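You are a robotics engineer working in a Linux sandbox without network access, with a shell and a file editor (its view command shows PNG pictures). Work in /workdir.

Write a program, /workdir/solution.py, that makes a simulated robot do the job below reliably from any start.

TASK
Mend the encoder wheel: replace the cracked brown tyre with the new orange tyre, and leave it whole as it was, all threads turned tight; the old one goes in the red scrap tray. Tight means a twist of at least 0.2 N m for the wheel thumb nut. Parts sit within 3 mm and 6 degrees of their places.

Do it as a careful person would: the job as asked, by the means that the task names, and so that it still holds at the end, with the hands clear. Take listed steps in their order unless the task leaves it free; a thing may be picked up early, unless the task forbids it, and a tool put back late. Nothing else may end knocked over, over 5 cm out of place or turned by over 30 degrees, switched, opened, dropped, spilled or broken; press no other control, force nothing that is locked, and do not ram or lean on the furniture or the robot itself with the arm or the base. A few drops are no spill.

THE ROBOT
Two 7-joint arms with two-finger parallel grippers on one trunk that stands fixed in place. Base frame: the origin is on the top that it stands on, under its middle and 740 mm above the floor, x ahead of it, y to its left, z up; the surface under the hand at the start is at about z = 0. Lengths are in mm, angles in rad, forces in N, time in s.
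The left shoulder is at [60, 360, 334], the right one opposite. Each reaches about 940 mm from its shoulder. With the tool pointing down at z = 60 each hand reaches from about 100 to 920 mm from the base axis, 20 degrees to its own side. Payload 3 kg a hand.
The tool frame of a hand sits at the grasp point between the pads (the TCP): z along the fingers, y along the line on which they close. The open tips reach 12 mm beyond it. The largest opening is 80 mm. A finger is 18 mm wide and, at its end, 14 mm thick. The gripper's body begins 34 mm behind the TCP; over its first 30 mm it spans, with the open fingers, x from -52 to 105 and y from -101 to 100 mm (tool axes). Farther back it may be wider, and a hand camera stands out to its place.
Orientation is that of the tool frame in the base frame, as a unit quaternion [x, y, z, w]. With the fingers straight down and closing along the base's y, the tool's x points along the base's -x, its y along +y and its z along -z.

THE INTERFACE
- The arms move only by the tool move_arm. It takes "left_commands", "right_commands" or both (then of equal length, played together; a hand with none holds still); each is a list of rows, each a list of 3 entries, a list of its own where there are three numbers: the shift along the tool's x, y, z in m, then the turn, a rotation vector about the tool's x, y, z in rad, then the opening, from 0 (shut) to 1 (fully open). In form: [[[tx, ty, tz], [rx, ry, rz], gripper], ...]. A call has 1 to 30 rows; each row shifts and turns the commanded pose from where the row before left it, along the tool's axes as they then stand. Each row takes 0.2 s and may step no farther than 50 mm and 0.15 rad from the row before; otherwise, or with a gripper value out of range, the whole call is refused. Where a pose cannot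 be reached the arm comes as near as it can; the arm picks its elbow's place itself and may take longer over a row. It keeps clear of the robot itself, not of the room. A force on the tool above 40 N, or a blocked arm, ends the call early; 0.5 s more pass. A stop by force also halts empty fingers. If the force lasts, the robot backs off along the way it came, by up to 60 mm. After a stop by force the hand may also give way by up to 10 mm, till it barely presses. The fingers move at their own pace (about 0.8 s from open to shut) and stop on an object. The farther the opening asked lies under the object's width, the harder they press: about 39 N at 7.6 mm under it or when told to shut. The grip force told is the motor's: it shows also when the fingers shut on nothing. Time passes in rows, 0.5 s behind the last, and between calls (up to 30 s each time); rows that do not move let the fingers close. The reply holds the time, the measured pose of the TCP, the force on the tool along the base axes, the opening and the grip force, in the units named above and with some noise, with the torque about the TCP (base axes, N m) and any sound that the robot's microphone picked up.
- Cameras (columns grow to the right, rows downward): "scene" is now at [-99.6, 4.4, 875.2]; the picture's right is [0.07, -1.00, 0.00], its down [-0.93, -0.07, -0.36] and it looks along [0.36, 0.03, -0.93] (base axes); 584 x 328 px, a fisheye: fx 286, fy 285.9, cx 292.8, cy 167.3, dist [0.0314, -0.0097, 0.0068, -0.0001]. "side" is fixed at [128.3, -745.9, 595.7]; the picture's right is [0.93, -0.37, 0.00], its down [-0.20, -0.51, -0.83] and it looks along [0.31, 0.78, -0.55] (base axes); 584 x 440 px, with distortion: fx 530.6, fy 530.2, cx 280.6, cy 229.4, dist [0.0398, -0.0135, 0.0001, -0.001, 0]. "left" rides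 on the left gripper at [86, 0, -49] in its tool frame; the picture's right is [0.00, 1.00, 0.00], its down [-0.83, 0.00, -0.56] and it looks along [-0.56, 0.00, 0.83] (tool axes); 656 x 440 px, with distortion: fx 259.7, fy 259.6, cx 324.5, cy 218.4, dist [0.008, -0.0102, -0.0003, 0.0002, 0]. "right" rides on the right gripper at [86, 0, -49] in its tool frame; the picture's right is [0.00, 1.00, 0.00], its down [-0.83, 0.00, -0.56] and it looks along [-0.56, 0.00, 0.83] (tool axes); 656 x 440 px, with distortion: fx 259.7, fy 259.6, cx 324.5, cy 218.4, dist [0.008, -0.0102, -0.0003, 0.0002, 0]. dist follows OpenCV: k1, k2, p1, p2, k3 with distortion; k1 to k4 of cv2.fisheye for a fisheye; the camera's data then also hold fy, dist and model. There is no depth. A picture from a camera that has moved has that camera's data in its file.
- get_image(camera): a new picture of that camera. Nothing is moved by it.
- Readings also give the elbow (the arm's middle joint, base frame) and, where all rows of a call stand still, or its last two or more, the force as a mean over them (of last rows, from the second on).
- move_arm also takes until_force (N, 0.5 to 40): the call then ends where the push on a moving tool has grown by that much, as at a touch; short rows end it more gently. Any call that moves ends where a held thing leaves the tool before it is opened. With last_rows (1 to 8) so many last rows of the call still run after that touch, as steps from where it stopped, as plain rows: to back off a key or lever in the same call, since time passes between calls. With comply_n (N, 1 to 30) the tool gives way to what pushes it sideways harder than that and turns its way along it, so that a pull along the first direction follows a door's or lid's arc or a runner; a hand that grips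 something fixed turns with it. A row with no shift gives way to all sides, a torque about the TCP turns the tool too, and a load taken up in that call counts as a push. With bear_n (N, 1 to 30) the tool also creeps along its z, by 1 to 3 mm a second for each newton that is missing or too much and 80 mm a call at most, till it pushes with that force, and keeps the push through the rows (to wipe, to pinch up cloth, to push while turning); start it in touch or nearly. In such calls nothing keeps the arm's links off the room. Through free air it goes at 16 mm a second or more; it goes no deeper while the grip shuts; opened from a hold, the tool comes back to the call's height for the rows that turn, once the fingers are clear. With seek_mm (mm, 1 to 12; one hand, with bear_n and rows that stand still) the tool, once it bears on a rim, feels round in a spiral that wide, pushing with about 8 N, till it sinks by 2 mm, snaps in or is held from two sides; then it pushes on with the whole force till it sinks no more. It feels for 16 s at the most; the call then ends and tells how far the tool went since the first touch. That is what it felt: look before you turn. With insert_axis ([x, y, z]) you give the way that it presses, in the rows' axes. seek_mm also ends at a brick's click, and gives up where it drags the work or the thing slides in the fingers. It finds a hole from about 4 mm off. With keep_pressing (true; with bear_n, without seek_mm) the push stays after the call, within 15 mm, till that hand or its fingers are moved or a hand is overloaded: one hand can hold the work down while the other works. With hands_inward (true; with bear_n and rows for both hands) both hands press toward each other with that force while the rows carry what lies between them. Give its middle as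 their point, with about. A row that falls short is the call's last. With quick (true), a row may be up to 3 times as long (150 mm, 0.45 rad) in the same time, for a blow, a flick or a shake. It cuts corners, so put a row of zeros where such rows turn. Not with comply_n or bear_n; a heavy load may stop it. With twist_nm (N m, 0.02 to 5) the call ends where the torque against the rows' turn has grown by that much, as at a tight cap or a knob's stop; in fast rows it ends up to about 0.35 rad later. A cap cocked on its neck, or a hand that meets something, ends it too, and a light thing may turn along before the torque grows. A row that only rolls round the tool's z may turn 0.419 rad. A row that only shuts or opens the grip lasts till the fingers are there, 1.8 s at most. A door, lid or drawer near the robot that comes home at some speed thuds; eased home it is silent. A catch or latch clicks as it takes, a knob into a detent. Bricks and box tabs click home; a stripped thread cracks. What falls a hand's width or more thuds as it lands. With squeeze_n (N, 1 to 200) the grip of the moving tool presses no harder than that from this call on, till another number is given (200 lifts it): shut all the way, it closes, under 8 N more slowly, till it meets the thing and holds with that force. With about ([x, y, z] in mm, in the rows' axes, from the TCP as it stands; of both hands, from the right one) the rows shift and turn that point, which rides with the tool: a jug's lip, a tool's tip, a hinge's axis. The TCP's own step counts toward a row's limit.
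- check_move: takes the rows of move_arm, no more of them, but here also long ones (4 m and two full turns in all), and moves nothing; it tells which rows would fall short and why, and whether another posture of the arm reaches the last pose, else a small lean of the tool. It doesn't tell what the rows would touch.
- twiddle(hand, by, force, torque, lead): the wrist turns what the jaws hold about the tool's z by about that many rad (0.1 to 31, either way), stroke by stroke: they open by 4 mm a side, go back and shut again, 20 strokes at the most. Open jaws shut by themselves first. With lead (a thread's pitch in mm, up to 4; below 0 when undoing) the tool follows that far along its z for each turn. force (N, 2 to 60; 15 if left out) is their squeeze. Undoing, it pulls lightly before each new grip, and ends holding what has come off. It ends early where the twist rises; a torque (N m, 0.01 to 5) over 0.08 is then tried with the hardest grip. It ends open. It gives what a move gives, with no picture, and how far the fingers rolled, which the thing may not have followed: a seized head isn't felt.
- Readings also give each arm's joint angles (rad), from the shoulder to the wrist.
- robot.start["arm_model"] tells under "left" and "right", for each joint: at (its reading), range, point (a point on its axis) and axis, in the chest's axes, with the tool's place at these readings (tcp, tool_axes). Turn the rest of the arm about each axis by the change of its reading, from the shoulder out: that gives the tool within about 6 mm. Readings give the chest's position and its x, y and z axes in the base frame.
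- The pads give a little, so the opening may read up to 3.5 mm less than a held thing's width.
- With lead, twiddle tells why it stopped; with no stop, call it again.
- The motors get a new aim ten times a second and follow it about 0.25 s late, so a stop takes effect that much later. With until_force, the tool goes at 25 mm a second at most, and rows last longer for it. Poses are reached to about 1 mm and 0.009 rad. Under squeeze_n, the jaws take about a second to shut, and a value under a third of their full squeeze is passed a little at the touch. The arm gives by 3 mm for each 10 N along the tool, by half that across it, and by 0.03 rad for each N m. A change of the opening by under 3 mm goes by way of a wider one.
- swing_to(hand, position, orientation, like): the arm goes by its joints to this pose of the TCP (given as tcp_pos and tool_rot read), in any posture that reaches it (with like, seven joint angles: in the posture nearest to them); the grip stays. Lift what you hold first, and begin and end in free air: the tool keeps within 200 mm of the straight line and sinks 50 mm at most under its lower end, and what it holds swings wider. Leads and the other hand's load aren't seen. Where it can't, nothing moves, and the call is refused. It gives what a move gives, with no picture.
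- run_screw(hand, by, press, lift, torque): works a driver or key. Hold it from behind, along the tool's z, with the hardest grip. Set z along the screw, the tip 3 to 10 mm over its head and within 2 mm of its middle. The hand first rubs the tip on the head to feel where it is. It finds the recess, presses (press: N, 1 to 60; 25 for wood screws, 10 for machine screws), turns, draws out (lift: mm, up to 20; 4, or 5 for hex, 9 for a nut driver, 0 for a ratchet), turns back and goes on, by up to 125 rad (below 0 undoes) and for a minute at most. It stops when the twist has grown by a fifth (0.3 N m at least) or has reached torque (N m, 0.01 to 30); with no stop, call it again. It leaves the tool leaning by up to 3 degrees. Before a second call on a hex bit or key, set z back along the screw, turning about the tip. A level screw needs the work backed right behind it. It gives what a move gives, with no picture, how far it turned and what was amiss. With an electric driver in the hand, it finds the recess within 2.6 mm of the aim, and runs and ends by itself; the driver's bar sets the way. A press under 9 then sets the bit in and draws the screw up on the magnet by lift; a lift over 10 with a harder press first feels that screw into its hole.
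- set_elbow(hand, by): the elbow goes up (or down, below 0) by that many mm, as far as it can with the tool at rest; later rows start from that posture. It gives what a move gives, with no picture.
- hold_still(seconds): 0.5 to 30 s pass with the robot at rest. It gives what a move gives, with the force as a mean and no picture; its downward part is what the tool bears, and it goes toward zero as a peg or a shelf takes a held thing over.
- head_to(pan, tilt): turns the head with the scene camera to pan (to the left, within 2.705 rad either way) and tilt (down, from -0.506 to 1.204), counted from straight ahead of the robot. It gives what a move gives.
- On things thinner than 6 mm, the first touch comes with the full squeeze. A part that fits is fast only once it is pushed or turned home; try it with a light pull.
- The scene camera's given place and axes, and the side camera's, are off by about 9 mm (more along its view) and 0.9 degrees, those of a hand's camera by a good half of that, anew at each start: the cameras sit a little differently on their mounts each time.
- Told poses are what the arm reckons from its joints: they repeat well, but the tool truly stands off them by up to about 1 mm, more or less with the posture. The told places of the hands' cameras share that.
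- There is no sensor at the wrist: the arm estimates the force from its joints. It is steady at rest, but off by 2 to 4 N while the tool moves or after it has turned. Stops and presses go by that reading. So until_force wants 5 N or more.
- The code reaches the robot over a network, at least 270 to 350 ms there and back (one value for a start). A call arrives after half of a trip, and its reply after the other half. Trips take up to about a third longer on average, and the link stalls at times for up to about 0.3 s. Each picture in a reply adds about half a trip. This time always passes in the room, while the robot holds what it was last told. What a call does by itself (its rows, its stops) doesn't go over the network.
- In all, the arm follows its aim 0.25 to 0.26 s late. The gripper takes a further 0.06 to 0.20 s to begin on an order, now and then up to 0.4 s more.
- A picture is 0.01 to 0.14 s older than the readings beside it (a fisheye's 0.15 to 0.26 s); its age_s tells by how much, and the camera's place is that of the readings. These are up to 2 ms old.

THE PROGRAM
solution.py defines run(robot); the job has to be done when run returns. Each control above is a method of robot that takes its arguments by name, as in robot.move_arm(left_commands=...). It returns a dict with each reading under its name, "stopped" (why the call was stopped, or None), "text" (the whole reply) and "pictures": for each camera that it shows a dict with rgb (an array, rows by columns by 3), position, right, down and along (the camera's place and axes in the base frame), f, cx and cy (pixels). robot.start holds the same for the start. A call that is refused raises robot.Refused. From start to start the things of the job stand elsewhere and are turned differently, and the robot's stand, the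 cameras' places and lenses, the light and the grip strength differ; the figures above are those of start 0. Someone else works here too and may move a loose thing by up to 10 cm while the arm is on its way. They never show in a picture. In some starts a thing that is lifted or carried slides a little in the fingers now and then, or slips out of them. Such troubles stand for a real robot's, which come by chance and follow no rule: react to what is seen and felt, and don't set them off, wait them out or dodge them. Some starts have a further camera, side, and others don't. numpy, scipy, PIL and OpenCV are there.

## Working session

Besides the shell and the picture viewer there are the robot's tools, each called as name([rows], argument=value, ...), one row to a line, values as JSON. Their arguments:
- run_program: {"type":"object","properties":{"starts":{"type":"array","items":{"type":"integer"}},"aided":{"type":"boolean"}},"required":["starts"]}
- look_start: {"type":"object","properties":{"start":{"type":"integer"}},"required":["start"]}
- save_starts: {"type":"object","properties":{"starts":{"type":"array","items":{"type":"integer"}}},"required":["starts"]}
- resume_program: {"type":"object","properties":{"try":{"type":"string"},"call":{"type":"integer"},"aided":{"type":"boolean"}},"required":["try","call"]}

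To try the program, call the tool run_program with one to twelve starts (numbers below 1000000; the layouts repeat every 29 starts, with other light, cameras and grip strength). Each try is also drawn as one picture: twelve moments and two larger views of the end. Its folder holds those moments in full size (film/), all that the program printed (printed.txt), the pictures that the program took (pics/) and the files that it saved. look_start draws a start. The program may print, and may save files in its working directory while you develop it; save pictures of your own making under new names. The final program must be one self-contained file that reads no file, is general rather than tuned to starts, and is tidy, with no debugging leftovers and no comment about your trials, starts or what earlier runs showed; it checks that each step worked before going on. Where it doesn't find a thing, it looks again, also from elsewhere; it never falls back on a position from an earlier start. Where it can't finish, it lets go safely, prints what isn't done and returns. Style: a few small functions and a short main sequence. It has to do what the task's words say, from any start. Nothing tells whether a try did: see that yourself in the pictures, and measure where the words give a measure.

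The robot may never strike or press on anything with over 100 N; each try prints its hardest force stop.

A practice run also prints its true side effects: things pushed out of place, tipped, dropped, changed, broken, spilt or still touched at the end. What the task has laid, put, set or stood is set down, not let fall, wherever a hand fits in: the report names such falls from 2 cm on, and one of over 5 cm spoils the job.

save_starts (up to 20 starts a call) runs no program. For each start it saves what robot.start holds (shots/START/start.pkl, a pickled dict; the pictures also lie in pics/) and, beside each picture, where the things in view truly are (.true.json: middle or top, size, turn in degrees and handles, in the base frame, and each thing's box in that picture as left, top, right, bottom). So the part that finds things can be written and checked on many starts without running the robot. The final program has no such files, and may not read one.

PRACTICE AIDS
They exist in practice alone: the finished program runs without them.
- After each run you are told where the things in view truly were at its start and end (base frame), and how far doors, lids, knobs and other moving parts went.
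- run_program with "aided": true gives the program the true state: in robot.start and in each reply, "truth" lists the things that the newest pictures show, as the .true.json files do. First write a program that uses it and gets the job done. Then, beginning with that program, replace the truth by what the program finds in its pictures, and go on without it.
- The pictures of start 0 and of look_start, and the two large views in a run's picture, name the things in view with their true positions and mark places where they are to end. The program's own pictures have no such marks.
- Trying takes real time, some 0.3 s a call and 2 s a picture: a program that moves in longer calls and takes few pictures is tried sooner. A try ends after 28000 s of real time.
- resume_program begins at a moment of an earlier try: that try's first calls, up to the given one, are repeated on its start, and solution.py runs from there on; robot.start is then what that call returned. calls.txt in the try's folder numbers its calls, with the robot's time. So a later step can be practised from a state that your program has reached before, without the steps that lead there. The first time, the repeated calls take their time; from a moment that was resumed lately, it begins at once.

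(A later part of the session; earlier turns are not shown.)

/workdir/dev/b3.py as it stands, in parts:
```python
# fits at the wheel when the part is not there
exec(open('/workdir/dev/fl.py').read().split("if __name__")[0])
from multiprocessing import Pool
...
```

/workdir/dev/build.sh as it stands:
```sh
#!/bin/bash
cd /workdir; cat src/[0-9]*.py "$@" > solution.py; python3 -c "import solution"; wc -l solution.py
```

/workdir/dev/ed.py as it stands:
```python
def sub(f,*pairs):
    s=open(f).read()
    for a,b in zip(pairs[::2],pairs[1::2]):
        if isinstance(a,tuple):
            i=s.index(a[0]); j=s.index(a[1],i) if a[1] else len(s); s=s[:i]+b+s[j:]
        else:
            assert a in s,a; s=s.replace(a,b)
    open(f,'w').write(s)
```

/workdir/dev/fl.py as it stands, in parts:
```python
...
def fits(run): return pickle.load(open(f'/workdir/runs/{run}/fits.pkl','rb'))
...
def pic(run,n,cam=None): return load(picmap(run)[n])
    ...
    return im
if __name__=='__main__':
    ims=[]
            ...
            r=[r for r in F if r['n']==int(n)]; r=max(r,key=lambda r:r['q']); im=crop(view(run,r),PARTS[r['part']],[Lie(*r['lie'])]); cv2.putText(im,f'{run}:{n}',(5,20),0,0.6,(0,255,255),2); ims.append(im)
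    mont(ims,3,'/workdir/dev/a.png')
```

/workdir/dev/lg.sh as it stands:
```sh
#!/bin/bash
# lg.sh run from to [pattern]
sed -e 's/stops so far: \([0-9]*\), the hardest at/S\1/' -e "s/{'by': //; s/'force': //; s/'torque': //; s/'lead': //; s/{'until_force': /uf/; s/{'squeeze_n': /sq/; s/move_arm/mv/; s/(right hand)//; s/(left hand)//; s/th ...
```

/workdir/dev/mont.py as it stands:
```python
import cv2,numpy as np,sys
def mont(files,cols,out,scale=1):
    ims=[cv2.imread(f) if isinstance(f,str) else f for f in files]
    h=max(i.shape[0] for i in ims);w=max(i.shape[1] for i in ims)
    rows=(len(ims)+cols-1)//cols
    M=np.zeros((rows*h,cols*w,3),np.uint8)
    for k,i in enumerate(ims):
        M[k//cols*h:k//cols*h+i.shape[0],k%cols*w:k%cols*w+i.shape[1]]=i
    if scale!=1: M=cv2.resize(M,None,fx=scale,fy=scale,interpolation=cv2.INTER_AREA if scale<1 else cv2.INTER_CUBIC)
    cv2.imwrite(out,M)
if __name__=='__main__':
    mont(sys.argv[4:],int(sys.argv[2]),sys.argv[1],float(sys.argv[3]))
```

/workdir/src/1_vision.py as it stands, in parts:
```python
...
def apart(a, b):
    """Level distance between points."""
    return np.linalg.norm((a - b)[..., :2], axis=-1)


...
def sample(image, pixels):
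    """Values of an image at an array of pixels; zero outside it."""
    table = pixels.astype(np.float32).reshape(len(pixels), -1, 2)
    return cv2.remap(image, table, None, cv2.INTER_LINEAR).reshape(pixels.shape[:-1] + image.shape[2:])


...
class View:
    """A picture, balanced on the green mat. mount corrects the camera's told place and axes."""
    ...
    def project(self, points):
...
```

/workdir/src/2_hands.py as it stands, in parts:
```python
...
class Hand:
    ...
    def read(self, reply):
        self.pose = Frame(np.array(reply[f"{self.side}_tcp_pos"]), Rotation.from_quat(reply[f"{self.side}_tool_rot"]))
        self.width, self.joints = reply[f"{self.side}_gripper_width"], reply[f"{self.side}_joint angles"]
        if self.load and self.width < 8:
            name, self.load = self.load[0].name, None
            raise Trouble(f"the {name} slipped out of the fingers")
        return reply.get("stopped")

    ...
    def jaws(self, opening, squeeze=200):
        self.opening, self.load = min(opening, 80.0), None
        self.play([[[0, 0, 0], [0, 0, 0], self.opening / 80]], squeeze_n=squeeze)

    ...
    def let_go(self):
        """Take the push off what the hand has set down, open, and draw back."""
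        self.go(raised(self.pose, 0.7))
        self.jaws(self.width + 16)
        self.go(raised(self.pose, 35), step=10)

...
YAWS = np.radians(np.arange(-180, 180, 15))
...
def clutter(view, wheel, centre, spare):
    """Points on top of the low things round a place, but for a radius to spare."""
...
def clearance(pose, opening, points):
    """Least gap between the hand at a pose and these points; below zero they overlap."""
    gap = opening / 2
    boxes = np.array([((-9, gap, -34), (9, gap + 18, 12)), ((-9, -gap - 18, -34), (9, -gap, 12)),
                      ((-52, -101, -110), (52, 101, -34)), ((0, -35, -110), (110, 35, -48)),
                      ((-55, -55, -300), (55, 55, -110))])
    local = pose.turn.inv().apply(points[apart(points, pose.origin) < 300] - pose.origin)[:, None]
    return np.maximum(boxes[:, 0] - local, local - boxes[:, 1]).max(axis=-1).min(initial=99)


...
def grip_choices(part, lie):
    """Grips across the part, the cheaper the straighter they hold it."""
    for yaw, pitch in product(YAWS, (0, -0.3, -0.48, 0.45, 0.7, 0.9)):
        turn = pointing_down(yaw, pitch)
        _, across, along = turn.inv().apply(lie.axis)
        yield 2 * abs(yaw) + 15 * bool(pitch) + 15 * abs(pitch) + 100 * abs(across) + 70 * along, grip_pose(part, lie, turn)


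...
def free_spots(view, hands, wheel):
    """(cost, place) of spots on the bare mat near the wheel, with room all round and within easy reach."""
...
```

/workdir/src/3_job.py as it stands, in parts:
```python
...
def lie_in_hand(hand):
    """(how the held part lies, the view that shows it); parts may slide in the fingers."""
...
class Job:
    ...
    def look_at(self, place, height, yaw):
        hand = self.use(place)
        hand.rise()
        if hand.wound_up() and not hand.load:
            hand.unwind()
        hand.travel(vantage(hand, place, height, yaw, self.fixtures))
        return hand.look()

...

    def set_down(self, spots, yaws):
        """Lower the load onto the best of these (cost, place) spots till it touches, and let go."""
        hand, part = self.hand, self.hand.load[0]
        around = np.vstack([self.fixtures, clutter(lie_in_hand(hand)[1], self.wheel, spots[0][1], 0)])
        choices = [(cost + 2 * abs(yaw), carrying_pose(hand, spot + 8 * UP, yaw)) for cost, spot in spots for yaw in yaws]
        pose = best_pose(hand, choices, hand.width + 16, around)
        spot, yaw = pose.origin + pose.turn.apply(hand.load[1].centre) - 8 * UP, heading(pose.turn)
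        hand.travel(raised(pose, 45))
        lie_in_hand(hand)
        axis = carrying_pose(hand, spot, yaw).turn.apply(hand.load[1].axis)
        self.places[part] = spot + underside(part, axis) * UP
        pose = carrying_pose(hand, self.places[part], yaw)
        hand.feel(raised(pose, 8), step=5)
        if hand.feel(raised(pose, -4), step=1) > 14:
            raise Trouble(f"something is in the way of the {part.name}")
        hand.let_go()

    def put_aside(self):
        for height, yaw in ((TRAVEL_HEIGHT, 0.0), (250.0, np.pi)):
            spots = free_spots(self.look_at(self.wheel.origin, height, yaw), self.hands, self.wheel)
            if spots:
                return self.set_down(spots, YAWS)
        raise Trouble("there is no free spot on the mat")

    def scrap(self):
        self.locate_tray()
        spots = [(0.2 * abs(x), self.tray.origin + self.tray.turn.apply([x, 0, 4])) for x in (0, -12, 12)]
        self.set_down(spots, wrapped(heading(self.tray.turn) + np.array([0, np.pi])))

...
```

View /workdir/runs/020_start0/film.png

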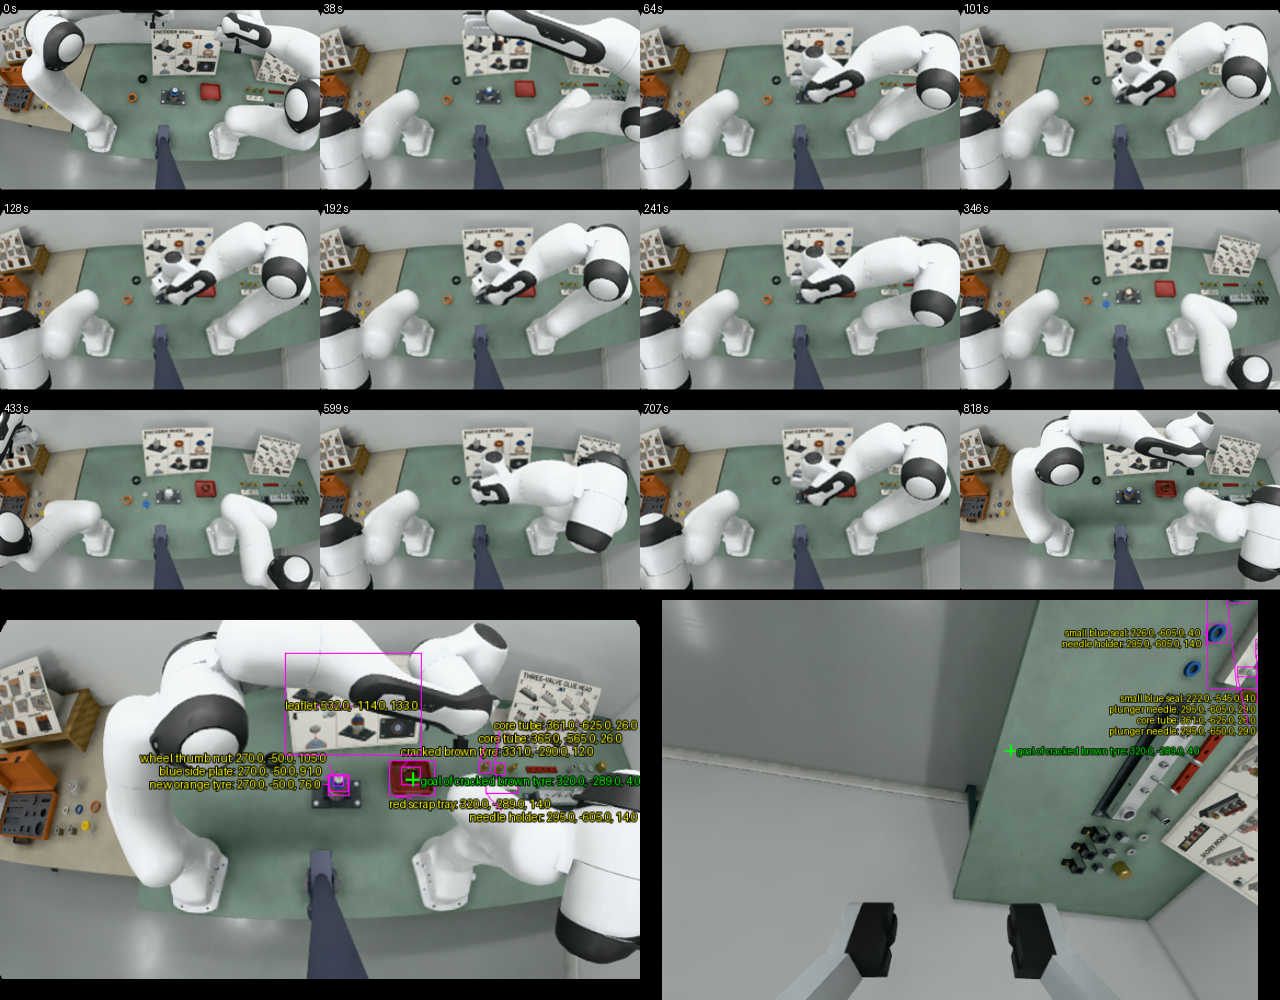

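```bash
cd /workdir && W=220 dev/lg.sh 020_start0 209 231; echo; W=220 dev/lg.sh 020_start14 108 129;  echo; W=220 dev/lg.sh 020_start14 296 373 | grep -v "FIT fit_any"
```

```text
209 398 mv l 5 [269.2, -49.7, 149.8] yaw -0.00 [ 0. -0.] w 55.2 g 38.9 F [0.4, -1.3, -1] Tz -0.27 j [ 0.9 0.1 0.2 2.5 -0. 0.5 1.1]
209 398 >>> scrap
209 398 >>> locate_tray
209 398 >>> look_at
210 398 POSE vantage left [ 316.53 -280.08 150. ] yaw -0.00 [ 0. 0. -1.] clear 29 strain 0 cpu 0.1
212 401 mv l 8 [317, -280.3, 150.5] yaw -0.00 [ 0. -0.] w 55.2 g 38.6 F [1.4, -0.9, -0.2] Tz -0.15 j [ 1. 0.6 0.2 1.6 -0.2 0.9 1.3]
213 401 TRAY (array([ 319., -285., 0.]), np.float64(-0.0)) [([320, -285, 14], -90.0)]
213 401 >>> set_down
214 401 FIT <genexpr><lie_in_hand old tyre [ 316.65 -280.25 145.62] [-1. 0.] up q 0.19 TRUE [317, -280, 145] 1 -90.0 err [-0.3 -0.2 0.6]
214 401 FIT <genexpr><lie_in_hand old tyre [ 316.67 -280.25 145.61] [-1. 0.] up q 0.19 TRUE [317, -280, 145] 1 -90.0 err [-0.3 -0.2 0.6]
215 401 POSE set_down left [ 331.37 -285.07 16.88] yaw -0.00 [ 0. 0. -1.] clear -7 strain 0 cpu 0.0
217 404 mv l 1 [331.2, -285, 150] yaw 0.01 [-0.01 0.01] w 55.2 g 38.8 F [0.3, -0.6, -0.9] Tz -0.08 j [ 1. 0.7 0.2 1.6 -0.1 0.9 1.3]
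218 406 mv l 3 [332.1, -286, 62.4] yaw -0.00 [ 0. -0.01] w 55.2 g 39.1 F [0, -2.1, 0.4] Tz -0.2 j [ 1. 0.8 0.2 1.6 -0.2 0.8 1.3]
219 406 FIT <genexpr><lie_in_hand old tyre [ 332.25 -285.27 56.48] [-2. 1.] up q 0.36 TRUE [331, -286, 57] 1 -90.0 err [ 1.2 0.7 -0.5]
219 406 FIT <genexpr><lie_in_hand old tyre [ 332.27 -285.27 56.46] [-2. 1.] up q 0.36 TRUE [331, -286, 57] 1 -90.0 err [ 1.3 0.7 -0.5]
220 409 mv l 8 uf7} [329.4, -285.1, 25.8] yaw 0.00 [0. 0.] w 55.2 g 39.1 F [0.6, 0.9, -0.6] Tz -0.01 j [ 1. 0.9 0.2 1.5 -0.2 0.7 1.3]
221 412 mv l 12 uf7} [331.4, -286.2, 17.3] yaw 0.00 [0. 0.01] w 55.2 g 38.8 F [-1.4, 1.4, 5.4] Tz 0.12 j [ 1. 0.9 0.1 1.5 -0.2 0.7 1.3]
222 413 mv l 1 [331.4, -286.3, 17.3] yaw 0.00 [0. 0.01] w 55.2 g 38.9 F [-1.4, 1, 5.3] Tz 0.1 j [ 1. 0.9 0.1 1.5 -0.2 0.7 1.3]
223 415 mv l 1 sq200} [331.4, -286.4, 16.3] yaw 0.00 [-0.01 0. ] w 71.1 g 0.0 F [-1.1, 0.6, 3.5] Tz 0.08 j [ 1. 0.9 0.2 1.5 -0.2 0.7 1.3]
224 416 mv l 4 [331.4, -286.1, 50.2] yaw 0.00 [-0.01 0.01] w 71.1 g 0.1 F [-0.7, 0, -0.1] Tz -0.04 j [ 1. 0.9 0.2 1.5 -0.2 0.8 1.3]
224 416 >>> free_hands
225 418 mv l 4 [330.5, -285.8, 150.1] yaw 0.00 [-0.01 0. ] w 71.1 g 0.0 F [1.1, 0.1, 0.4] Tz -0.11 j [ 1. 0.7 0.2 1.6 -0.1 0.9 1.3]
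225 418 >>> find old tyre
225 418 >>> look_at
226 418 POSE vantage left [ 331. -285. 150.] yaw -0.00 [ 0. 0. -1.] clear 41 strain 0 cpu 0.1
227 418 FIT fit_any_way<lie_among old tyre [ 329.7 -289.43 14.8 ] [0. 0.] up q 0.40 TRUE [331, -290, 12] 0 -90.0 err [-1.3 0.6 2.8]
227 418 FIT fit_any_way<lie_among old tyre [ 330.39 -289.7 13.68] [-2. 3.] up q 0.41 TRUE [331, -290, 12] 0 -90.0 err [-0.6 0.3 1.7]
227 418 FIT fit_any_way<lie_among old tyre [ 334.11 -289.48 17.23] [52. -1.] DOWN q 0.34 TRUE [331, -290, 12] 0 -90.0 err [3.1 0.5 5.2]
227 418 FIT fit_any_way<lie_among old tyre [ 338.59 -289.58 0.9 ] [-30. 36.] up q 0.26 TRUE [331, -290, 12] 0 -90.0 err [ 7.6 0.4 -11.1]
227 418 >>> in_tray old tyre
227 418 >>> locate_tray
227 418 >>> look_at
228 418 POSE vantage left [ 319. -285. 150.] yaw -0.00 [ 0. 0. -1.] clear 31 strain 0 cpu 0.1
230 422 mv l 1 [318.6, -284.6, 150.1] yaw -0.01 [0.01 0. ] w 71.1 g 0.0 F [-0.2, 0.2, 0.8] Tz 0.05 j [ 1. 0.7 0.2 1.6 -0.2 0.9 1.3]
231 422 TRAY (array([ 319., -288., 0.]), np.float64(-0.0)) [([320, -289, 14], -90.0)]
231 422 >>> bring new tyre
231 422 >>> free_hands
231 422 >>> find new tyre
231 422 >>> look_at

108 208 mv r 1 sq200} [270.2, -0.1, 120] yaw -2.47 [ 0. -0.] w 26.4 g 37.4 F [-1.2, -2.9, 11.6] Tz -0.24 j [ 0.3 0.1 0.7 2.7 -0.1 0.4 -2.7]
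109 210 mv r 6 uf12} [269.6, 0, 127] yaw -2.47 [0. 0.] w 26.4 g 37.2 F [1, 0.5, -0.5] Tz -0.01 j [ 0.3 0. 0.7 2.7 -0.1 0.4 -2.7]
110 210 FIT nut_gap<unscrew thumb nut [270.23 1.11 120.38] [0. 0.] up q 0.40 TRUE [270, 1, 120] 0 -79.0 err [0.2 0.1 0.4]
111 213 mv r 6 [269.8, 0.4, 146.6] yaw -2.47 [0. 0.] w 26.4 g 37.5 F [1.3, 0.3, -2.7] Tz 0.09 j [ 0.3 -0. 0.7 2.7 0. 0.5 -2.8]
112 214 mv r 1 [269.8, 0.5, 150.4] yaw -2.47 [ 0. -0.] w 26.4 g 37.9 F [1.6, 0.5, -3.2] Tz 0.13 j [ 0.3 -0.1 0.7 2.7 0.1 0.5 -2.8]
112 214 >>> put_aside
112 214 >>> look_at
113 214 POSE vantage right [270.25 0.29 150. ] yaw -0.00 [ 0. 0. -1.] clear 26 strain 0 cpu 0.1
115 222 mv r 30 [270.1, 0.1, 150.5] yaw 0.01 [-0. 0.01] w 25.6 g 35.6 F [1.4, -3.8, -8.5] Tz 0.18 j [ 0.2 -0.1 0.9 2.7 0.1 0.5 1. ]
116 222 >>> set_down
117 222 FIT <genexpr><lie_in_hand thumb nut [269.1 0.7 144.08] [-1. 2.] up q 0.54 TRUE [270, 1, 143] 0 73.0 err [-0.9 -0.3 1.1]
117 222 FIT <genexpr><lie_in_hand thumb nut [269.09 0.69 144.09] [-1. 2.] up q 0.54 TRUE [270, 1, 143] 0 73.0 err [-0.9 -0.3 1.1]
118 222 POSE set_down right [281.29 141.73 14.43] yaw -2.09 [-0. -0. -1.] clear 30 strain 0 cpu 0.0
120 230 mv r 30 [282.2, 99, 150] yaw 2.96 [ 0. -0.01] w 0.0 g 26.6 F [0.7, 0.7, -1.2] Tz 0.14 j [ 0. 0.4 1.1 2.3 -0.6 0.7 -1.4] heard: thud stopped in row 25 : the held thing left the tool
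120 230 PRINT Trouble: the thumb nut slipped out of the fingers
120 230 >>> free_hands
121 231 mv r 1 sq200} [282.6, 99, 150.3] yaw 2.96 [ 0. -0.01] w 41.6 g 0.1 F [0.7, 0.5, -2.2] Tz 0.12 j [ 0. 0.4 1.1 2.3 -0.6 0.7 -1.4]
121 231 >>> find thumb nut
121 231 >>> look_at
122 231 POSE vantage right [282.2 99. 150. ] yaw -0.00 [ 0. 0. -1.] clear 27 strain 0 cpu 0.1
124 238 mv r 23 [282.1, 99.2, 150.2] yaw -0.01 [-0. 0.] w 41.6 g 0.1 F [1.1, -2.7, -7.7] Tz 0.22 j [ 0.5 0.2 0.6 2.4 -0.2 0.6 1.3]
125 238 FIT fit_any_way<lie_among thumb nut [296.82 84.82 12.86] [0. 0.] up q 0.00 TRUE [281, 296, 8] 180 141.0 err [ 15.8 -211.2 4.9]
125 238 FIT fit_any_way<lie_among thumb nut [274.66 88.05 16.8 ] [0. 0.] DOWN q 0.00 TRUE [281, 296, 8] 180 141.0 err [ -6.3 -208. 8.8]
125 238 FIT fit_any_way<lie_among thumb nut [275.99 83.75 3.54] [ 15. -36.] up q 0.01 TRUE [281, 296, 8] 180 141.0 err [ -5. -212.3 -4.5]
125 238 FIT fit_any_way<lie_among thumb nut [279.6 84.69 28.8 ] [ 41. -47.] DOWN q 0.00 TRUE [281, 296, 8] 180 141.0 err [ -1.4 -211.3 20.8]
125 238 FIT fit_any_way<lie_among thumb nut [276.26 85.26 19.12] [ 2. 83.] DOWN q 0.01 TRUE [281, 296, 8] 180 141.0 err [ -4.7 -210.7 11.1]
125 238 FIT fit_any_way<lie_among thumb nut [276.37 85.47 12.95] [27. 41.] DOWN q 0.00 TRUE [281, 296, 8] 180 141.0 err [ -4.6 -210.5 4.9]
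125 238 FIT fit_any_way<lie_among thumb nut [275.94 84.85 12. ] [-46. -40.] up q 0.01 TRUE [281, 296, 8] 180 141.0 err [ -5.1 -211.1 4. ]
125 238 FIT fit_any_way<lie_among thumb nut [270.94 84.59 22.58] [-15. -68.] up q 0.02 TRUE [281, 296, 8] 180 141.0 err [ -10.1 -211.4 14.6]
125 238 FIT fit_any_way<lie_among thumb nut [240.99 -68.54 -4.8 ] [0. 0.] up q 0.24 TRUE [281, 296, 8] 180 141.0 err [ -40. -364.5 -12.8]
125 238 FIT fit_any_way<lie_among thumb nut [235.74 -44.09 22.01] [0. 0.] DOWN q 0.29 TRUE [281, 296, 8] 180 141.0 err [ -45.3 -340.1 14. ]
125 238 FIT fit_any_way<lie_among thumb nut [235.17 -58.41 5.07] [ 16. -17.] up q 0.34 TRUE [281, 296, 8] 180 141.0 err [ -45.8 -354.4 -2.9]
125 238 FIT fit_any_way<lie_among thumb nut [230.02 -35.2 28.73] [79. -1.] up q 0.24 TRUE [281, 296, 8] 180 141.0 err [ -51. -331.2 20.7]
125 238 FIT fit_any_way<lie_among thumb nut [236.34 -54.73 28.8 ] [-23. 60.] DOWN q 0.29 TRUE [281, 296, 8] 180 141.0 err [ -44.7 -350.7 20.8]
125 238 FIT fit_any_way<lie_among thumb nut [235.97 -42.05 24.11] [6. 2.] DOWN q 0.31 TRUE [281, 296, 8] 180 141.0 err [ -45. -338.1 16.1]
125 238 FIT fit_any_way<lie_among thumb nut [243.75 -68.8 -4.8 ] [-42. 43.] up q 0.23 TRUE [281, 296, 8] 180 141.0 err [ -37.2 -364.8 -12.8]
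125 238 FIT fit_any_way<lie_among thumb nut [242.13 -68.8 5.97] [-11. -71.] up q 0.31 TRUE [281, 296, 8] 180 141.0 err [ -38.9 -364.8 -2. ]
125 238 FIT fit_any_way<lie_among thumb nut [280.88 293.55 9.26] [0. 0.] up q 0.37 TRUE [281, 296, 8] 180 141.0 err [-0.1 -2.5 1.3]
125 238 FIT fit_any_way<lie_among thumb nut [280.74 293.63 9.75] [0. 0.] DOWN q 0.60 TRUE [281, 296, 8] 180 141.0 err [-0.3 -2.4 1.8]
125 238 FIT fit_any_way<lie_among thumb nut [292.51 310.8 -4.8 ] [-4. 16.] up q 0.43 TRUE [281, 296, 8] 180 141.0 err [ 11.5 14.8 -12.8]
125 238 FIT fit_any_way<lie_among thumb nut [286.08 309.44 -4.02] [42. 39.] up q 0.43 TRUE [281, 296, 8] 180 141.0 err [ 5.1 13.4 -12. ]
125 238 FIT fit_any_way<lie_among thumb nut [281.14 294.67 12.96] [25. 65.] up q 0.43 TRUE [281, 296, 8] 180 141.0 err [ 0.1 -1.3 5. ]
125 238 FIT fit_any_way<lie_among thumb nut [281.52 295.33 8.44] [1. 3.] DOWN q 0.62 TRUE [281, 296, 8] 180 141.0 err [ 0.5 -0.7 0.4]
125 238 FIT fit_any_way<lie_among thumb nut [294.61 310.8 -4.8 ] [-39. -47.] DOWN q 0.38 TRUE [281, 296, 8] 180 141.0 err [ 13.6 14.8 -12.8]
125 238 FIT fit_any_way<lie_among thumb nut [292.82 310.8 -4.8 ] [-16. -62.] DOWN q 0.37 TRUE [281, 296, 8] 180 141.0 err [ 11.8 14.8 -12.8]
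125 238 >>> look_at
126 238 POSE vantage right [280.74 293.63 150. ] yaw -0.00 [ 0. 0. -1.] clear 20 strain 0 cpu 0.1
128 246 mv r 7 [279, 293.6, 149.5] yaw 0.01 [ 0. -0.01] w 41.6 g 0.1 F [0.6, -4.2, -7.1] Tz 0.15 j [ 0.7 0.8 0.7 1.6 -0.6 1. 1.6]
129 246 FIT fit_any_way<lie_among thumb nut [279.97 295.62 5.63] [0. 0.] up q 0.67 TRUE [281, 296, 8] 180 141.0 err [-1. -0.4 -2.4]
129 246 FIT fit_any_way<lie_among thumb nut [279.63 295.63 11.2 ] [0. 0.] DOWN q 0.71 TRUE [281, 296, 8] 180 141.0 err [-1.4 -0.4 3.2]
129 246 FIT fit_any_way<lie_among thumb nut [277.54 295.9 20.73] [-22. -1.] up q 0.68 TRUE [281, 296, 8] 180 141.0 err [-3.5 -0.1 12.7]
129 246 FIT fit_any_way<lie_among thumb nut [284.35 294.19 -3.75] [70. 20.] up q 0.48 TRUE [281, 296, 8] 180 141.0 err [ 3.4 -1.8 -11.8]
129 246 FIT fit_any_way<lie_among thumb nut [292.36 301.05 -7.05] [16. 46.] DOWN q 0.50 TRUE [281, 296, 8] 180 141.0 err [ 11.4 5.1 -15. ]
129 246 FIT fit_any_way<lie_among thumb nut [280.06 295.68 14.57] [20. 2.] DOWN q 0.74 TRUE [281, 296, 8] 180 141.0 err [-0.9 -0.3 6.6]
129 246 FIT fit_any_way<lie_among thumb nut [285.82 295.17 10.48] [-59. 3.] up q 0.54 TRUE [281, 296, 8] 180 141.0 err [ 4.8 -0.8 2.5]
129 246 FIT fit_any_way<lie_among thumb nut [297.54 290.07 -7.05] [ 33. -40.] DOWN q 0.52 TRUE [281, 296, 8] 180 141.0 err [ 16.5 -5.9 -15. ]
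129 246 >>> bring side plate
129 246 >>> free_hands
129 246 >>> find side plate
129 246 >>> look_at

296 528 >>> bring thumb nut
296 528 >>> free_hands
296 528 >>> find thumb nut
296 528 >>> look_at
297 528 POSE vantage right [279.63 295.63 150. ] yaw -0.00 [ 0. 0. -1.] clear 20 strain 0 cpu 0.1
299 534 mv r 10 [279.4, 295.9, 148.3] yaw -0.00 [-0. -0.01] w 44.8 g 0.0 F [-0.5, -1.7, -3] Tz 0.0 j [ 0.9 0.7 0.5 1.6 -0.4 0.9 1.5]
300 535 mv r 1 [279, 295.8, 150.9] yaw 0.01 [ 0. -0.] w 44.8 g 0.0 F [-2.2, -1.7, -2.4] Tz 0.01 j [ 0.8 0.7 0.5 1.6 -0.4 0.9 1.5]
301 535 >>> fastened thumb nut
301 535 >>> pick_up thumb nut
302 535 POSE pick_up right [279.56 295.72 13.2 ] yaw -0.00 [ 0. 0. -1.] clear 21 strain 0 cpu 0.1
303 539 mv r 1 sq200} [279, 295.8, 150.8] yaw 0.01 [ 0. -0.] w 44.8 g 0.0 F [-1.9, -1.8, -1.7] Tz -0.02 j [ 0.8 0.7 0.5 1.6 -0.4 0.9 1.5]
305 541 mv r 4 [279.7, 296.5, 58.9] yaw -0.00 [-0. 0.] w 44.8 g 0.1 F [-1.3, 0.7, 0.6] Tz 0.02 j [ 0.9 0.9 0.4 1.6 -0.5 0.8 1.5]
307 544 mv r 6 uf7} [279.2, 295.4, 34.8] yaw 0.01 [-0. 0.] w 44.8 g 0.0 F [0.5, -2, 0.4] Tz -0.06 j [ 0.9 0.9 0.4 1.6 -0.5 0.8 1.5]
309 547 mv r 6 uf7} [278.8, 296.2, 13.7] yaw -0.00 [-0. 0.] w 44.8 g 0.0 F [0.2, 1.6, -1.9] Tz -0.09 j [ 0.9 1. 0.4 1.5 -0.5 0.7 1.5]
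310 549 mv r 1 sq200} [278.9, 296.1, 13.8] yaw -0.00 [-0. 0.] w 25.6 g 39.2 F [0.4, 1, -1.6] Tz -0.09 j [ 0.9 1. 0.4 1.6 -0.5 0.7 1.5]
311 551 mv r 5 [279.3, 295.9, 33.8] yaw -0.00 [-0. 0.] w 25.6 g 38.9 F [0.1, 0.9, -3.1] Tz -0.02 j [ 0.9 0.9 0.4 1.6 -0.5 0.8 1.5]
312 554 mv r 10 [278.7, 296.5, 149.7] yaw -0.01 [-0. -0.] w 25.6 g 39.6 F [-0.7, 2.4, -2.2] Tz 0.0 j [ 0.8 0.7 0.5 1.6 -0.4 0.9 1.5]
313 554 FIT <genexpr><lie_in_hand thumb nut [281.02 296.65 143.74] [ 2. -0.] DOWN q 0.50 TRUE [280, 297, 144] 180 140.0 err [ 1. -0.3 -0.3]
313 554 FIT <genexpr><lie_in_hand thumb nut [281.02 296.65 143.73] [ 2. -0.] DOWN q 0.50 TRUE [280, 297, 144] 180 140.0 err [ 1. -0.3 -0.3]
314 558 mv r 10 [278.5, 295.1, 379.6] yaw -0.01 [-0. -0.] w 25.6 g 39.3 F [-1.1, 1.6, -2.3] Tz -0.01 j [ 0.8 0.5 0.6 1.3 -0.3 1.4 1.4]
315 561 swing_to r 0 {'position': [335.34318742241584, -128.08163259443123, 460], 'like': [0.7, -0.7, 0, 2.3, 0, 1.5, 0.7], 'orientation': [0, 1, 0, 6.123233995736766e-17]} [335.7, -128, 459.6] yaw -0.00 [-0. 0.] w 25.6 
317 562 mv r 1 [335.5, -127.7, 479] yaw -0.00 [-0. 0.] w 25.6 g 38.8 F [-0.9, 0.7, -1.2] Tz -0.08 j [ 0.7 -0.6 0. 2.3 0. 1.5 0.7]
318 568 mv r 26 [401.5, -5, 478] yaw 1.57 [-0. 1.] w 25.6 g 39.1 F [-0.4, 6.9, 8.8] Tz -0.4 j [ 2.1 -1.5 -1.4 2.6 -1. 0. -1.2]
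319 570 mv l 1 sq200} [-211.4, 779.4, 479.4] yaw 1.41 [0. 0.] w 55.2 g 0.0 F [1.1, -1.8, 0.8] Tz -0.1 j [-0.5 -0.9 -1.1 1.8 -0.8 1.7 -0.1]
321 574 mv l 18 [299.9, 619.4, 480.7] yaw -0.00 [-0. 0.01] w 55.2 g 0.1 F [1.1, 1, 0.8] Tz 0.1 j [ 0.1 -0.9 -0.6 2.3 -0.5 1.6 -0.3]
323 581 mv l 26 [400.8, 76.8, 484] yaw -1.58 [ 0. -1.] w 55.2 g 0.0 F [-2.1, 2, -2.7] Tz 0.53 j [ 1.7 -1.4 -1. 2.8 0.6 0.2 -0.8]
324 582 mv l 1 [400.6, 76.8, 481.4] yaw -1.57 [-0. -1.] w 55.2 g 0.0 F [-3, 2, -0.9] Tz 0.54 j [ 1.7 -1.4 -1. 2.8 0.6 0.2 -0.8]
325 586 mv l 18 uf7} [399.7, 5.6, 480.6] yaw -1.57 [-0. -1.] w 55.2 g 0.2 F [1.7, 2, -0.8] Tz -0.23 j [ 2. -1.3 -1.1 2.7 0.6 -0. -0.8]
326 588 mv l 1 sq200} [399.9, 5.8, 480.4] yaw -1.57 [-0. -1.] w 25.6 g 38.6 F [2.7, 1.9, 0.3] Tz -0.18 j [ 2. -1.3 -1.1 2.7 0.6 -0. -0.8]
327 590 mv r 1 sq200} [401.4, -5.8, 478.8] yaw 1.57 [-0. 1.] w 79.6 g 0.1 F [1.9, 8.2, 9.2] Tz 0.01 j [ 2.1 -1.5 -1.4 2.6 -1. 0. -1.2]
328 592 mv r 8 [402.1, -76.1, 477.9] yaw 1.57 [0. 1.] w 79.6 g 0.2 F [0.7, 8.4, 8.9] Tz -0.12 j [ 1.8 -1.7 -1.3 2.7 -0.8 0.2 -1.4]
328 592 >>> free_hands
328 592 >>> put_aside
328 592 >>> look_at
331 599 mv r 26 [300.9, -619.8, 480.8] yaw 0.00 [0. 0.01] w 79.6 g 0.0 F [-0.1, 0.3, -1] Tz -0.05 j [ 0.2 -0.9 -0.7 2.3 -0.5 1.7 -0.3]
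332 602 mv r 14 [-211.1, -778.9, 484] yaw -1.40 [-0.01 -0.01] w 79.6 g 0.1 F [1.3, 0.6, -5.4] Tz 0.06 j [-0.4 -0.9 -1.1 1.8 -0.8 1.8 -0.1]
333 604 mv r 1 [-209.6, -780.5, 479.8] yaw -1.40 [0. 0.] w 79.6 g 0.1 F [0, -0.5, -5.2] Tz -0.04 j [-0.4 -0.9 -1.1 1.8 -0.8 1.8 -0.1]
334 604 POSE vantage left [270.49 1.41 150. ] yaw -0.00 [ 0. 0. -1.] clear 26 strain 0 cpu 0.1
336 610 mv l 26 [270, 0.9, 480.3] yaw 0.01 [ 0. -0.] w 25.6 g 38.5 F [4, 0.5, 1.1] Tz -0.11 j [ 0.4 -0.5 0.5 2.1 0.2 1.5 0.8]
337 614 mv l 12 [270.7, 0.5, 149.8] yaw -0.00 [ 0. -0.01] w 25.6 g 39.0 F [3.3, -0.3, 1.5] Tz -0.02 j [ 0.3 -0.1 0.7 2.7 0.1 0.5 1. ]
338 614 >>> set_down
339 614 FIT <genexpr><lie_in_hand thumb nut [270.16 1.88 145.91] [-1. 0.] up q 0.55 TRUE [270, 1, 145] 0 130.0 err [0.2 0.9 0.9]
339 614 FIT <genexpr><lie_in_hand thumb nut [270.17 1.88 145.9 ] [-1. 0.] up q 0.55 TRUE [270, 1, 145] 0 130.0 err [0.2 0.9 0.9]
340 614 POSE set_down left [291.28 140.51 11.88] yaw -1.31 [ 0. -0. -1.] clear 30 strain 0 cpu 0.0
342 619 mv l 11 [290.6, 140.7, 150.4] yaw -1.31 [-0. -0.] w 25.6 g 39.2 F [2.8, 0.7, 1.4] Tz 0.11 j [ 0.5 -0.3 0.3 3. 0.2 0.5 -0.7]
343 621 mv l 4 [291.9, 140.3, 57.4] yaw -1.31 [0. 0.] w 25.6 g 0.0 F [2.8, 2, 2.6] Tz 0.15 j [ 0.4 0.1 0.2 2.9 -0.3 0.1 -0.3]
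344 621 FIT <genexpr><lie_in_hand thumb nut [289.95 141.28 55.73] [-7. 2.] up q 0.03 TRUE [290, 143, 8] 2 61.0 err [-0.1 -1.7 47.7]
344 621 FIT <genexpr><lie_in_hand thumb nut [288.63 147.12 63.63] [-8. 40.] up q 0.05 TRUE [290, 143, 8] 2 61.0 err [-1.4 4.1 55.6]
345 623 mv l 8 uf7} [291.8, 140.6, 57.4] yaw -1.31 [0. 0.] w 0.0 g 30.2 F [0, 1, -0.9] Tz -0.02 j [ 0.4 0.1 0.2 2.9 -0.3 0.1 -0.3] stopped in row 1 : the held thing left the tool
345 623 PRINT Trouble: the thumb nut slipped out of the fingers
345 623 >>> free_hands
346 624 mv l 1 sq200} [291.8, 140.6, 57.3] yaw -1.31 [0. 0.] w 41.6 g 0.0 F [0.3, 0.4, -0.5] Tz -0.03 j [ 0.4 0.1 0.2 2.9 -0.3 0.1 -0.3]
347 626 mv l 4 [291.4, 140.3, 150.6] yaw -1.31 [0. 0.] w 41.6 g 0.0 F [-0.9, 0.7, -1.6] Tz -0.12 j [ 0.4 -0.3 0.4 3. 0.3 0.5 -0.7]
347 626 >>> find thumb nut
347 626 >>> look_at
350 630 mv l 11 [291.8, 140.8, 479.8] yaw -1.31 [0.01 0. ] w 41.6 g 0.1 F [-0.8, 0.9, -1.5] Tz -0.27 j [ 0.4 -0.8 0.2 2.4 0.2 1.5 -0.7]
351 634 mv l 16 [299.5, 619.3, 479.7] yaw -0.00 [0. 0.] w 41.6 g 0.1 F [1.2, -2.3, -2.6] Tz -0.36 j [-0.3 -0.7 -0.4 2.3 -0.2 1.5 -0.6]
352 638 mv l 14 [-210.8, 777.4, 481.9] yaw 1.41 [ 0. -0.] w 41.6 g 0.1 F [2, -4.4, -0.4] Tz -0.47 j [-0.8 -0.5 -1.1 1.9 -0.4 1.5 -0.4]
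353 639 mv l 1 [-209.1, 780.5, 479.2] yaw 1.40 [-0. -0.] w 41.6 g 0.0 F [1.6, -5.7, -0.1] Tz -0.47 j [-0.8 -0.5 -1.1 1.9 -0.4 1.5 -0.4]
354 643 mv r 14 [299.1, -621.1, 480.2] yaw -0.00 [-0. 0.] w 79.6 g 0.1 F [-1.6, 0.3, -1.7] Tz 0.0 j [ 0.2 -0.9 -0.7 2.3 -0.5 1.7 -0.3]
355 644 mv r 1 [299.1, -621.1, 480.2] yaw -0.00 [-0. 0.] w 79.6 g 0.1 F [-1.5, 0, -1.5] Tz 0.01 j [ 0.2 -0.9 -0.7 2.3 -0.5 1.7 -0.3]
356 647 swing_to r 0 {'position': [335.34318742241584, -128.08163259443123, 460], 'like': [0.7, -0.7, 0, 2.3, 0, 1.5, 0.7], 'orientation': [0, 1, 0, 6.123233995736766e-17]} [334.7, -128.4, 460.4] yaw -0.00 [-0. -0.] w 79
357 647 POSE vantage right [291.8 140.6 150. ] yaw -0.00 [ 0. 0. -1.] clear 54 strain 0 cpu 0.1
359 650 mv r 10 [292, 141.1, 461.1] yaw 0.00 [0. 0.] w 79.6 g 0.0 F [0.6, 1.3, -0.4] Tz -0.12 j [ 0.8 -0. 0.4 1.8 0. 1.4 1.1]
360 654 mv r 11 [291.5, 141.2, 149.6] yaw -0.00 [-0. 0.] w 79.6 g 0.1 F [-1.8, -0.2, -1.8] Tz -0.05 j [ 0.8 0.3 0.3 2.2 -0.2 0.7 1.3]
361 654 >>> fastened thumb nut
361 654 >>> pick_up thumb nut
362 654 POSE pick_up right [289.31 143.75 17.06] yaw 0.79 [ 0. 0. -1.] clear 17 strain 0 cpu 0.1
363 658 mv r 1 sq200} [291.8, 141, 149.8] yaw -0.00 [-0. 0.] w 44.8 g 0.1 F [-1.4, -0.1, -1.4] Tz -0.05 j [ 0.8 0.3 0.3 2.2 -0.2 0.7 1.3]
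365 661 mv r 7 [289.4, 143.6, 149.4] yaw 0.79 [0. 0.] w 44.8 g 0.0 F [-2.2, 3.1, 1.1] Tz -0.19 j [ 0.7 0.3 0.4 2.2 -0.2 0.7 0.5]
366 662 mv r 3 [288.8, 144.7, 62.8] yaw 0.79 [ 0. -0.] w 44.8 g 0.0 F [-2, 1.4, 1.9] Tz -0.13 j [ 0.8 0.5 0.3 2.2 -0.3 0.5 0.6]
368 666 mv r 7 uf7} [290, 142, 37.4] yaw 0.79 [-0. 0.] w 44.8 g 0.0 F [-1.9, 1.6, 1.5] Tz 0.03 j [ 0.8 0.6 0.3 2.2 -0.4 0.4 0.6]
370 669 mv r 6 uf7} [289, 142.2, 15.8] yaw 0.79 [-0. 0.] w 44.8 g 0.1 F [0.1, 0.2, -2.5] Tz -0.03 j [ 0.8 0.6 0.3 2.2 -0.4 0.4 0.6]
371 670 mv r 1 sq200} [288.9, 141.9, 15.4] yaw 0.78 [0. 0.] w 25.6 g 39.1 F [-0.1, 0.5, -2.4] Tz 0.06 j [ 0.8 0.6 0.3 2.2 -0.4 0.4 0.6]
372 672 mv r 6 [289, 142.5, 35.2] yaw 0.78 [0. 0.] w 25.6 g 39.1 F [1.2, 0.1, -2.1] Tz -0.08 j [ 0.8 0.6 0.3 2.2 -0.4 0.4 0.6]
373 676 mv r 10 [289.5, 142.8, 150.2] yaw 0.78 [0. 0.] w 25.6 g 39.1 F [1, 0.3, -1.8] Tz -0.13 j [ 0.7 0.3 0.4 2.2 -0.2 0.7 0.5]
373 676 >>> screw_on
373 676 >>> put_on
```

```bash
cd /workdir && cat > /tmp/f.py <<'EOF'
exec(open('/workdir/dev/fl.py').read().split("if __name__")[0])
run='020_start0'; m=fits(run)['mounts'][0]
p=pic(run,m['n'][0]); v=View(p,m['mount'])
ax=np.column_stack([p[k] for k in ('right','down','along')]); loc=np.column_stack([[0,1,0],[-.83,0,-.56],[-.56,0,.83]])
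R=ax@np.linalg.inv(loc); tcp=p['position']-R@[86,0,-49]
z,y=np.mgrid[20:-50:-0.2,0:130:0.2]
pts=tcp+np.stack([9+0*y,y,z],-1)@R.T
im=sample(p['rgb'],v.project(pts))[...,::-1].copy()
for yy in range(0,130,10): cv2.line(im,(yy*5,0),(yy*5,350),(0,255,255),1); cv2.putText(im,str(yy),(yy*5+2,12),0,0.4,(0,0,255))
for zz in range(20,-50,-10): cv2.line(im,(0,(20-zz)*5),(650,(20-zz)*5),(0,255,255),1); cv2.putText(im,str(zz),(2,(20-zz)*5+12),0,0.4,(0,0,255))
cv2.imwrite('/workdir/dev/a.png',im)
EOF
python3 /tmp/f.py
```

```text
(no output)
```

View /workdir/dev/a.png

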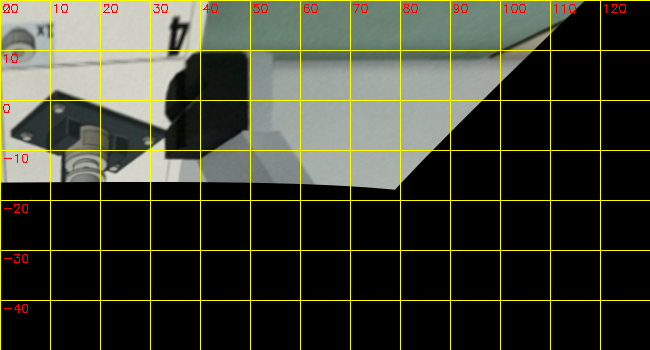

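```bash
cd /workdir && python3 - <<'EOF'
import sys; sys.path.insert(0,'dev')
from ed import sub
sub('src/2_hands.py',
'self.jaws(self.width + 16)','self.jaws(self.width + 10)',
'''    boxes = np.array([((-9, gap, -34), (9, gap + 18, 12)), ((-9, -gap - 18, -34), (9, -gap, 12)),
                      ((-52, -101, -110), (52, 101, -34)), ((0, -35, -110), (110, 35, -48)),
                      ((-55, -55, -300), (55, 55, -110))])
    local = pose.turn.inv().apply(points[apart(points, pose.origin) < 300] - pose.origin)[:, None]
''','''    boxes = np.array([((-9, gap, -34), (9, gap + 17, 12)), ((-10, gap, -34), (10, gap + 26, -8)),
                      ((-52, -101, -110), (52, 101, -34)), ((0, -35, -110), (110, 35, -48)),
                      ((-55, -55, -300), (55, 55, -110))])
    local = pose.turn.inv().apply(points[apart(points, pose.origin) < 300] - pose.origin)[:, None]
    local[..., 1] = np.abs(local[..., 1])
''',
'yield 2 * abs(yaw)','yield 4 * abs(yaw)')
sub('src/3_job.py',
'def set_down(self, spots, yaws):','def set_down(self, spots, yaws, around):',
'''        around = np.vstack([self.fixtures, clutter(lie_in_hand(hand)[1], self.wheel, spots[0][1], 0)])
''','',
'cost + 2 * abs(yaw)','cost + 4 * abs(yaw)',
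'hand.width + 16, around','hand.width + 10, around',
'''            spots = free_spots(self.look_at(self.wheel.origin, height, yaw), self.hands, self.wheel)
            if spots:
                return self.set_down(spots, YAWS)
''','''            view = self.look_at(self.wheel.origin, height, yaw)
            spots = free_spots(view, self.hands, self.wheel)
            if spots:
                return self.set_down(spots, YAWS, np.vstack([self.fixtures, clutter(view, self.wheel, spots[0][1], 0)]))
''',
'np.array([0, np.pi])))','np.array([0, np.pi])), self.fixtures)',
'(0.2 * abs(x),','(1.2 * abs(x),')
EOF
dev/build.sh dev/debug.py
```

```text
1128 solution.py
```

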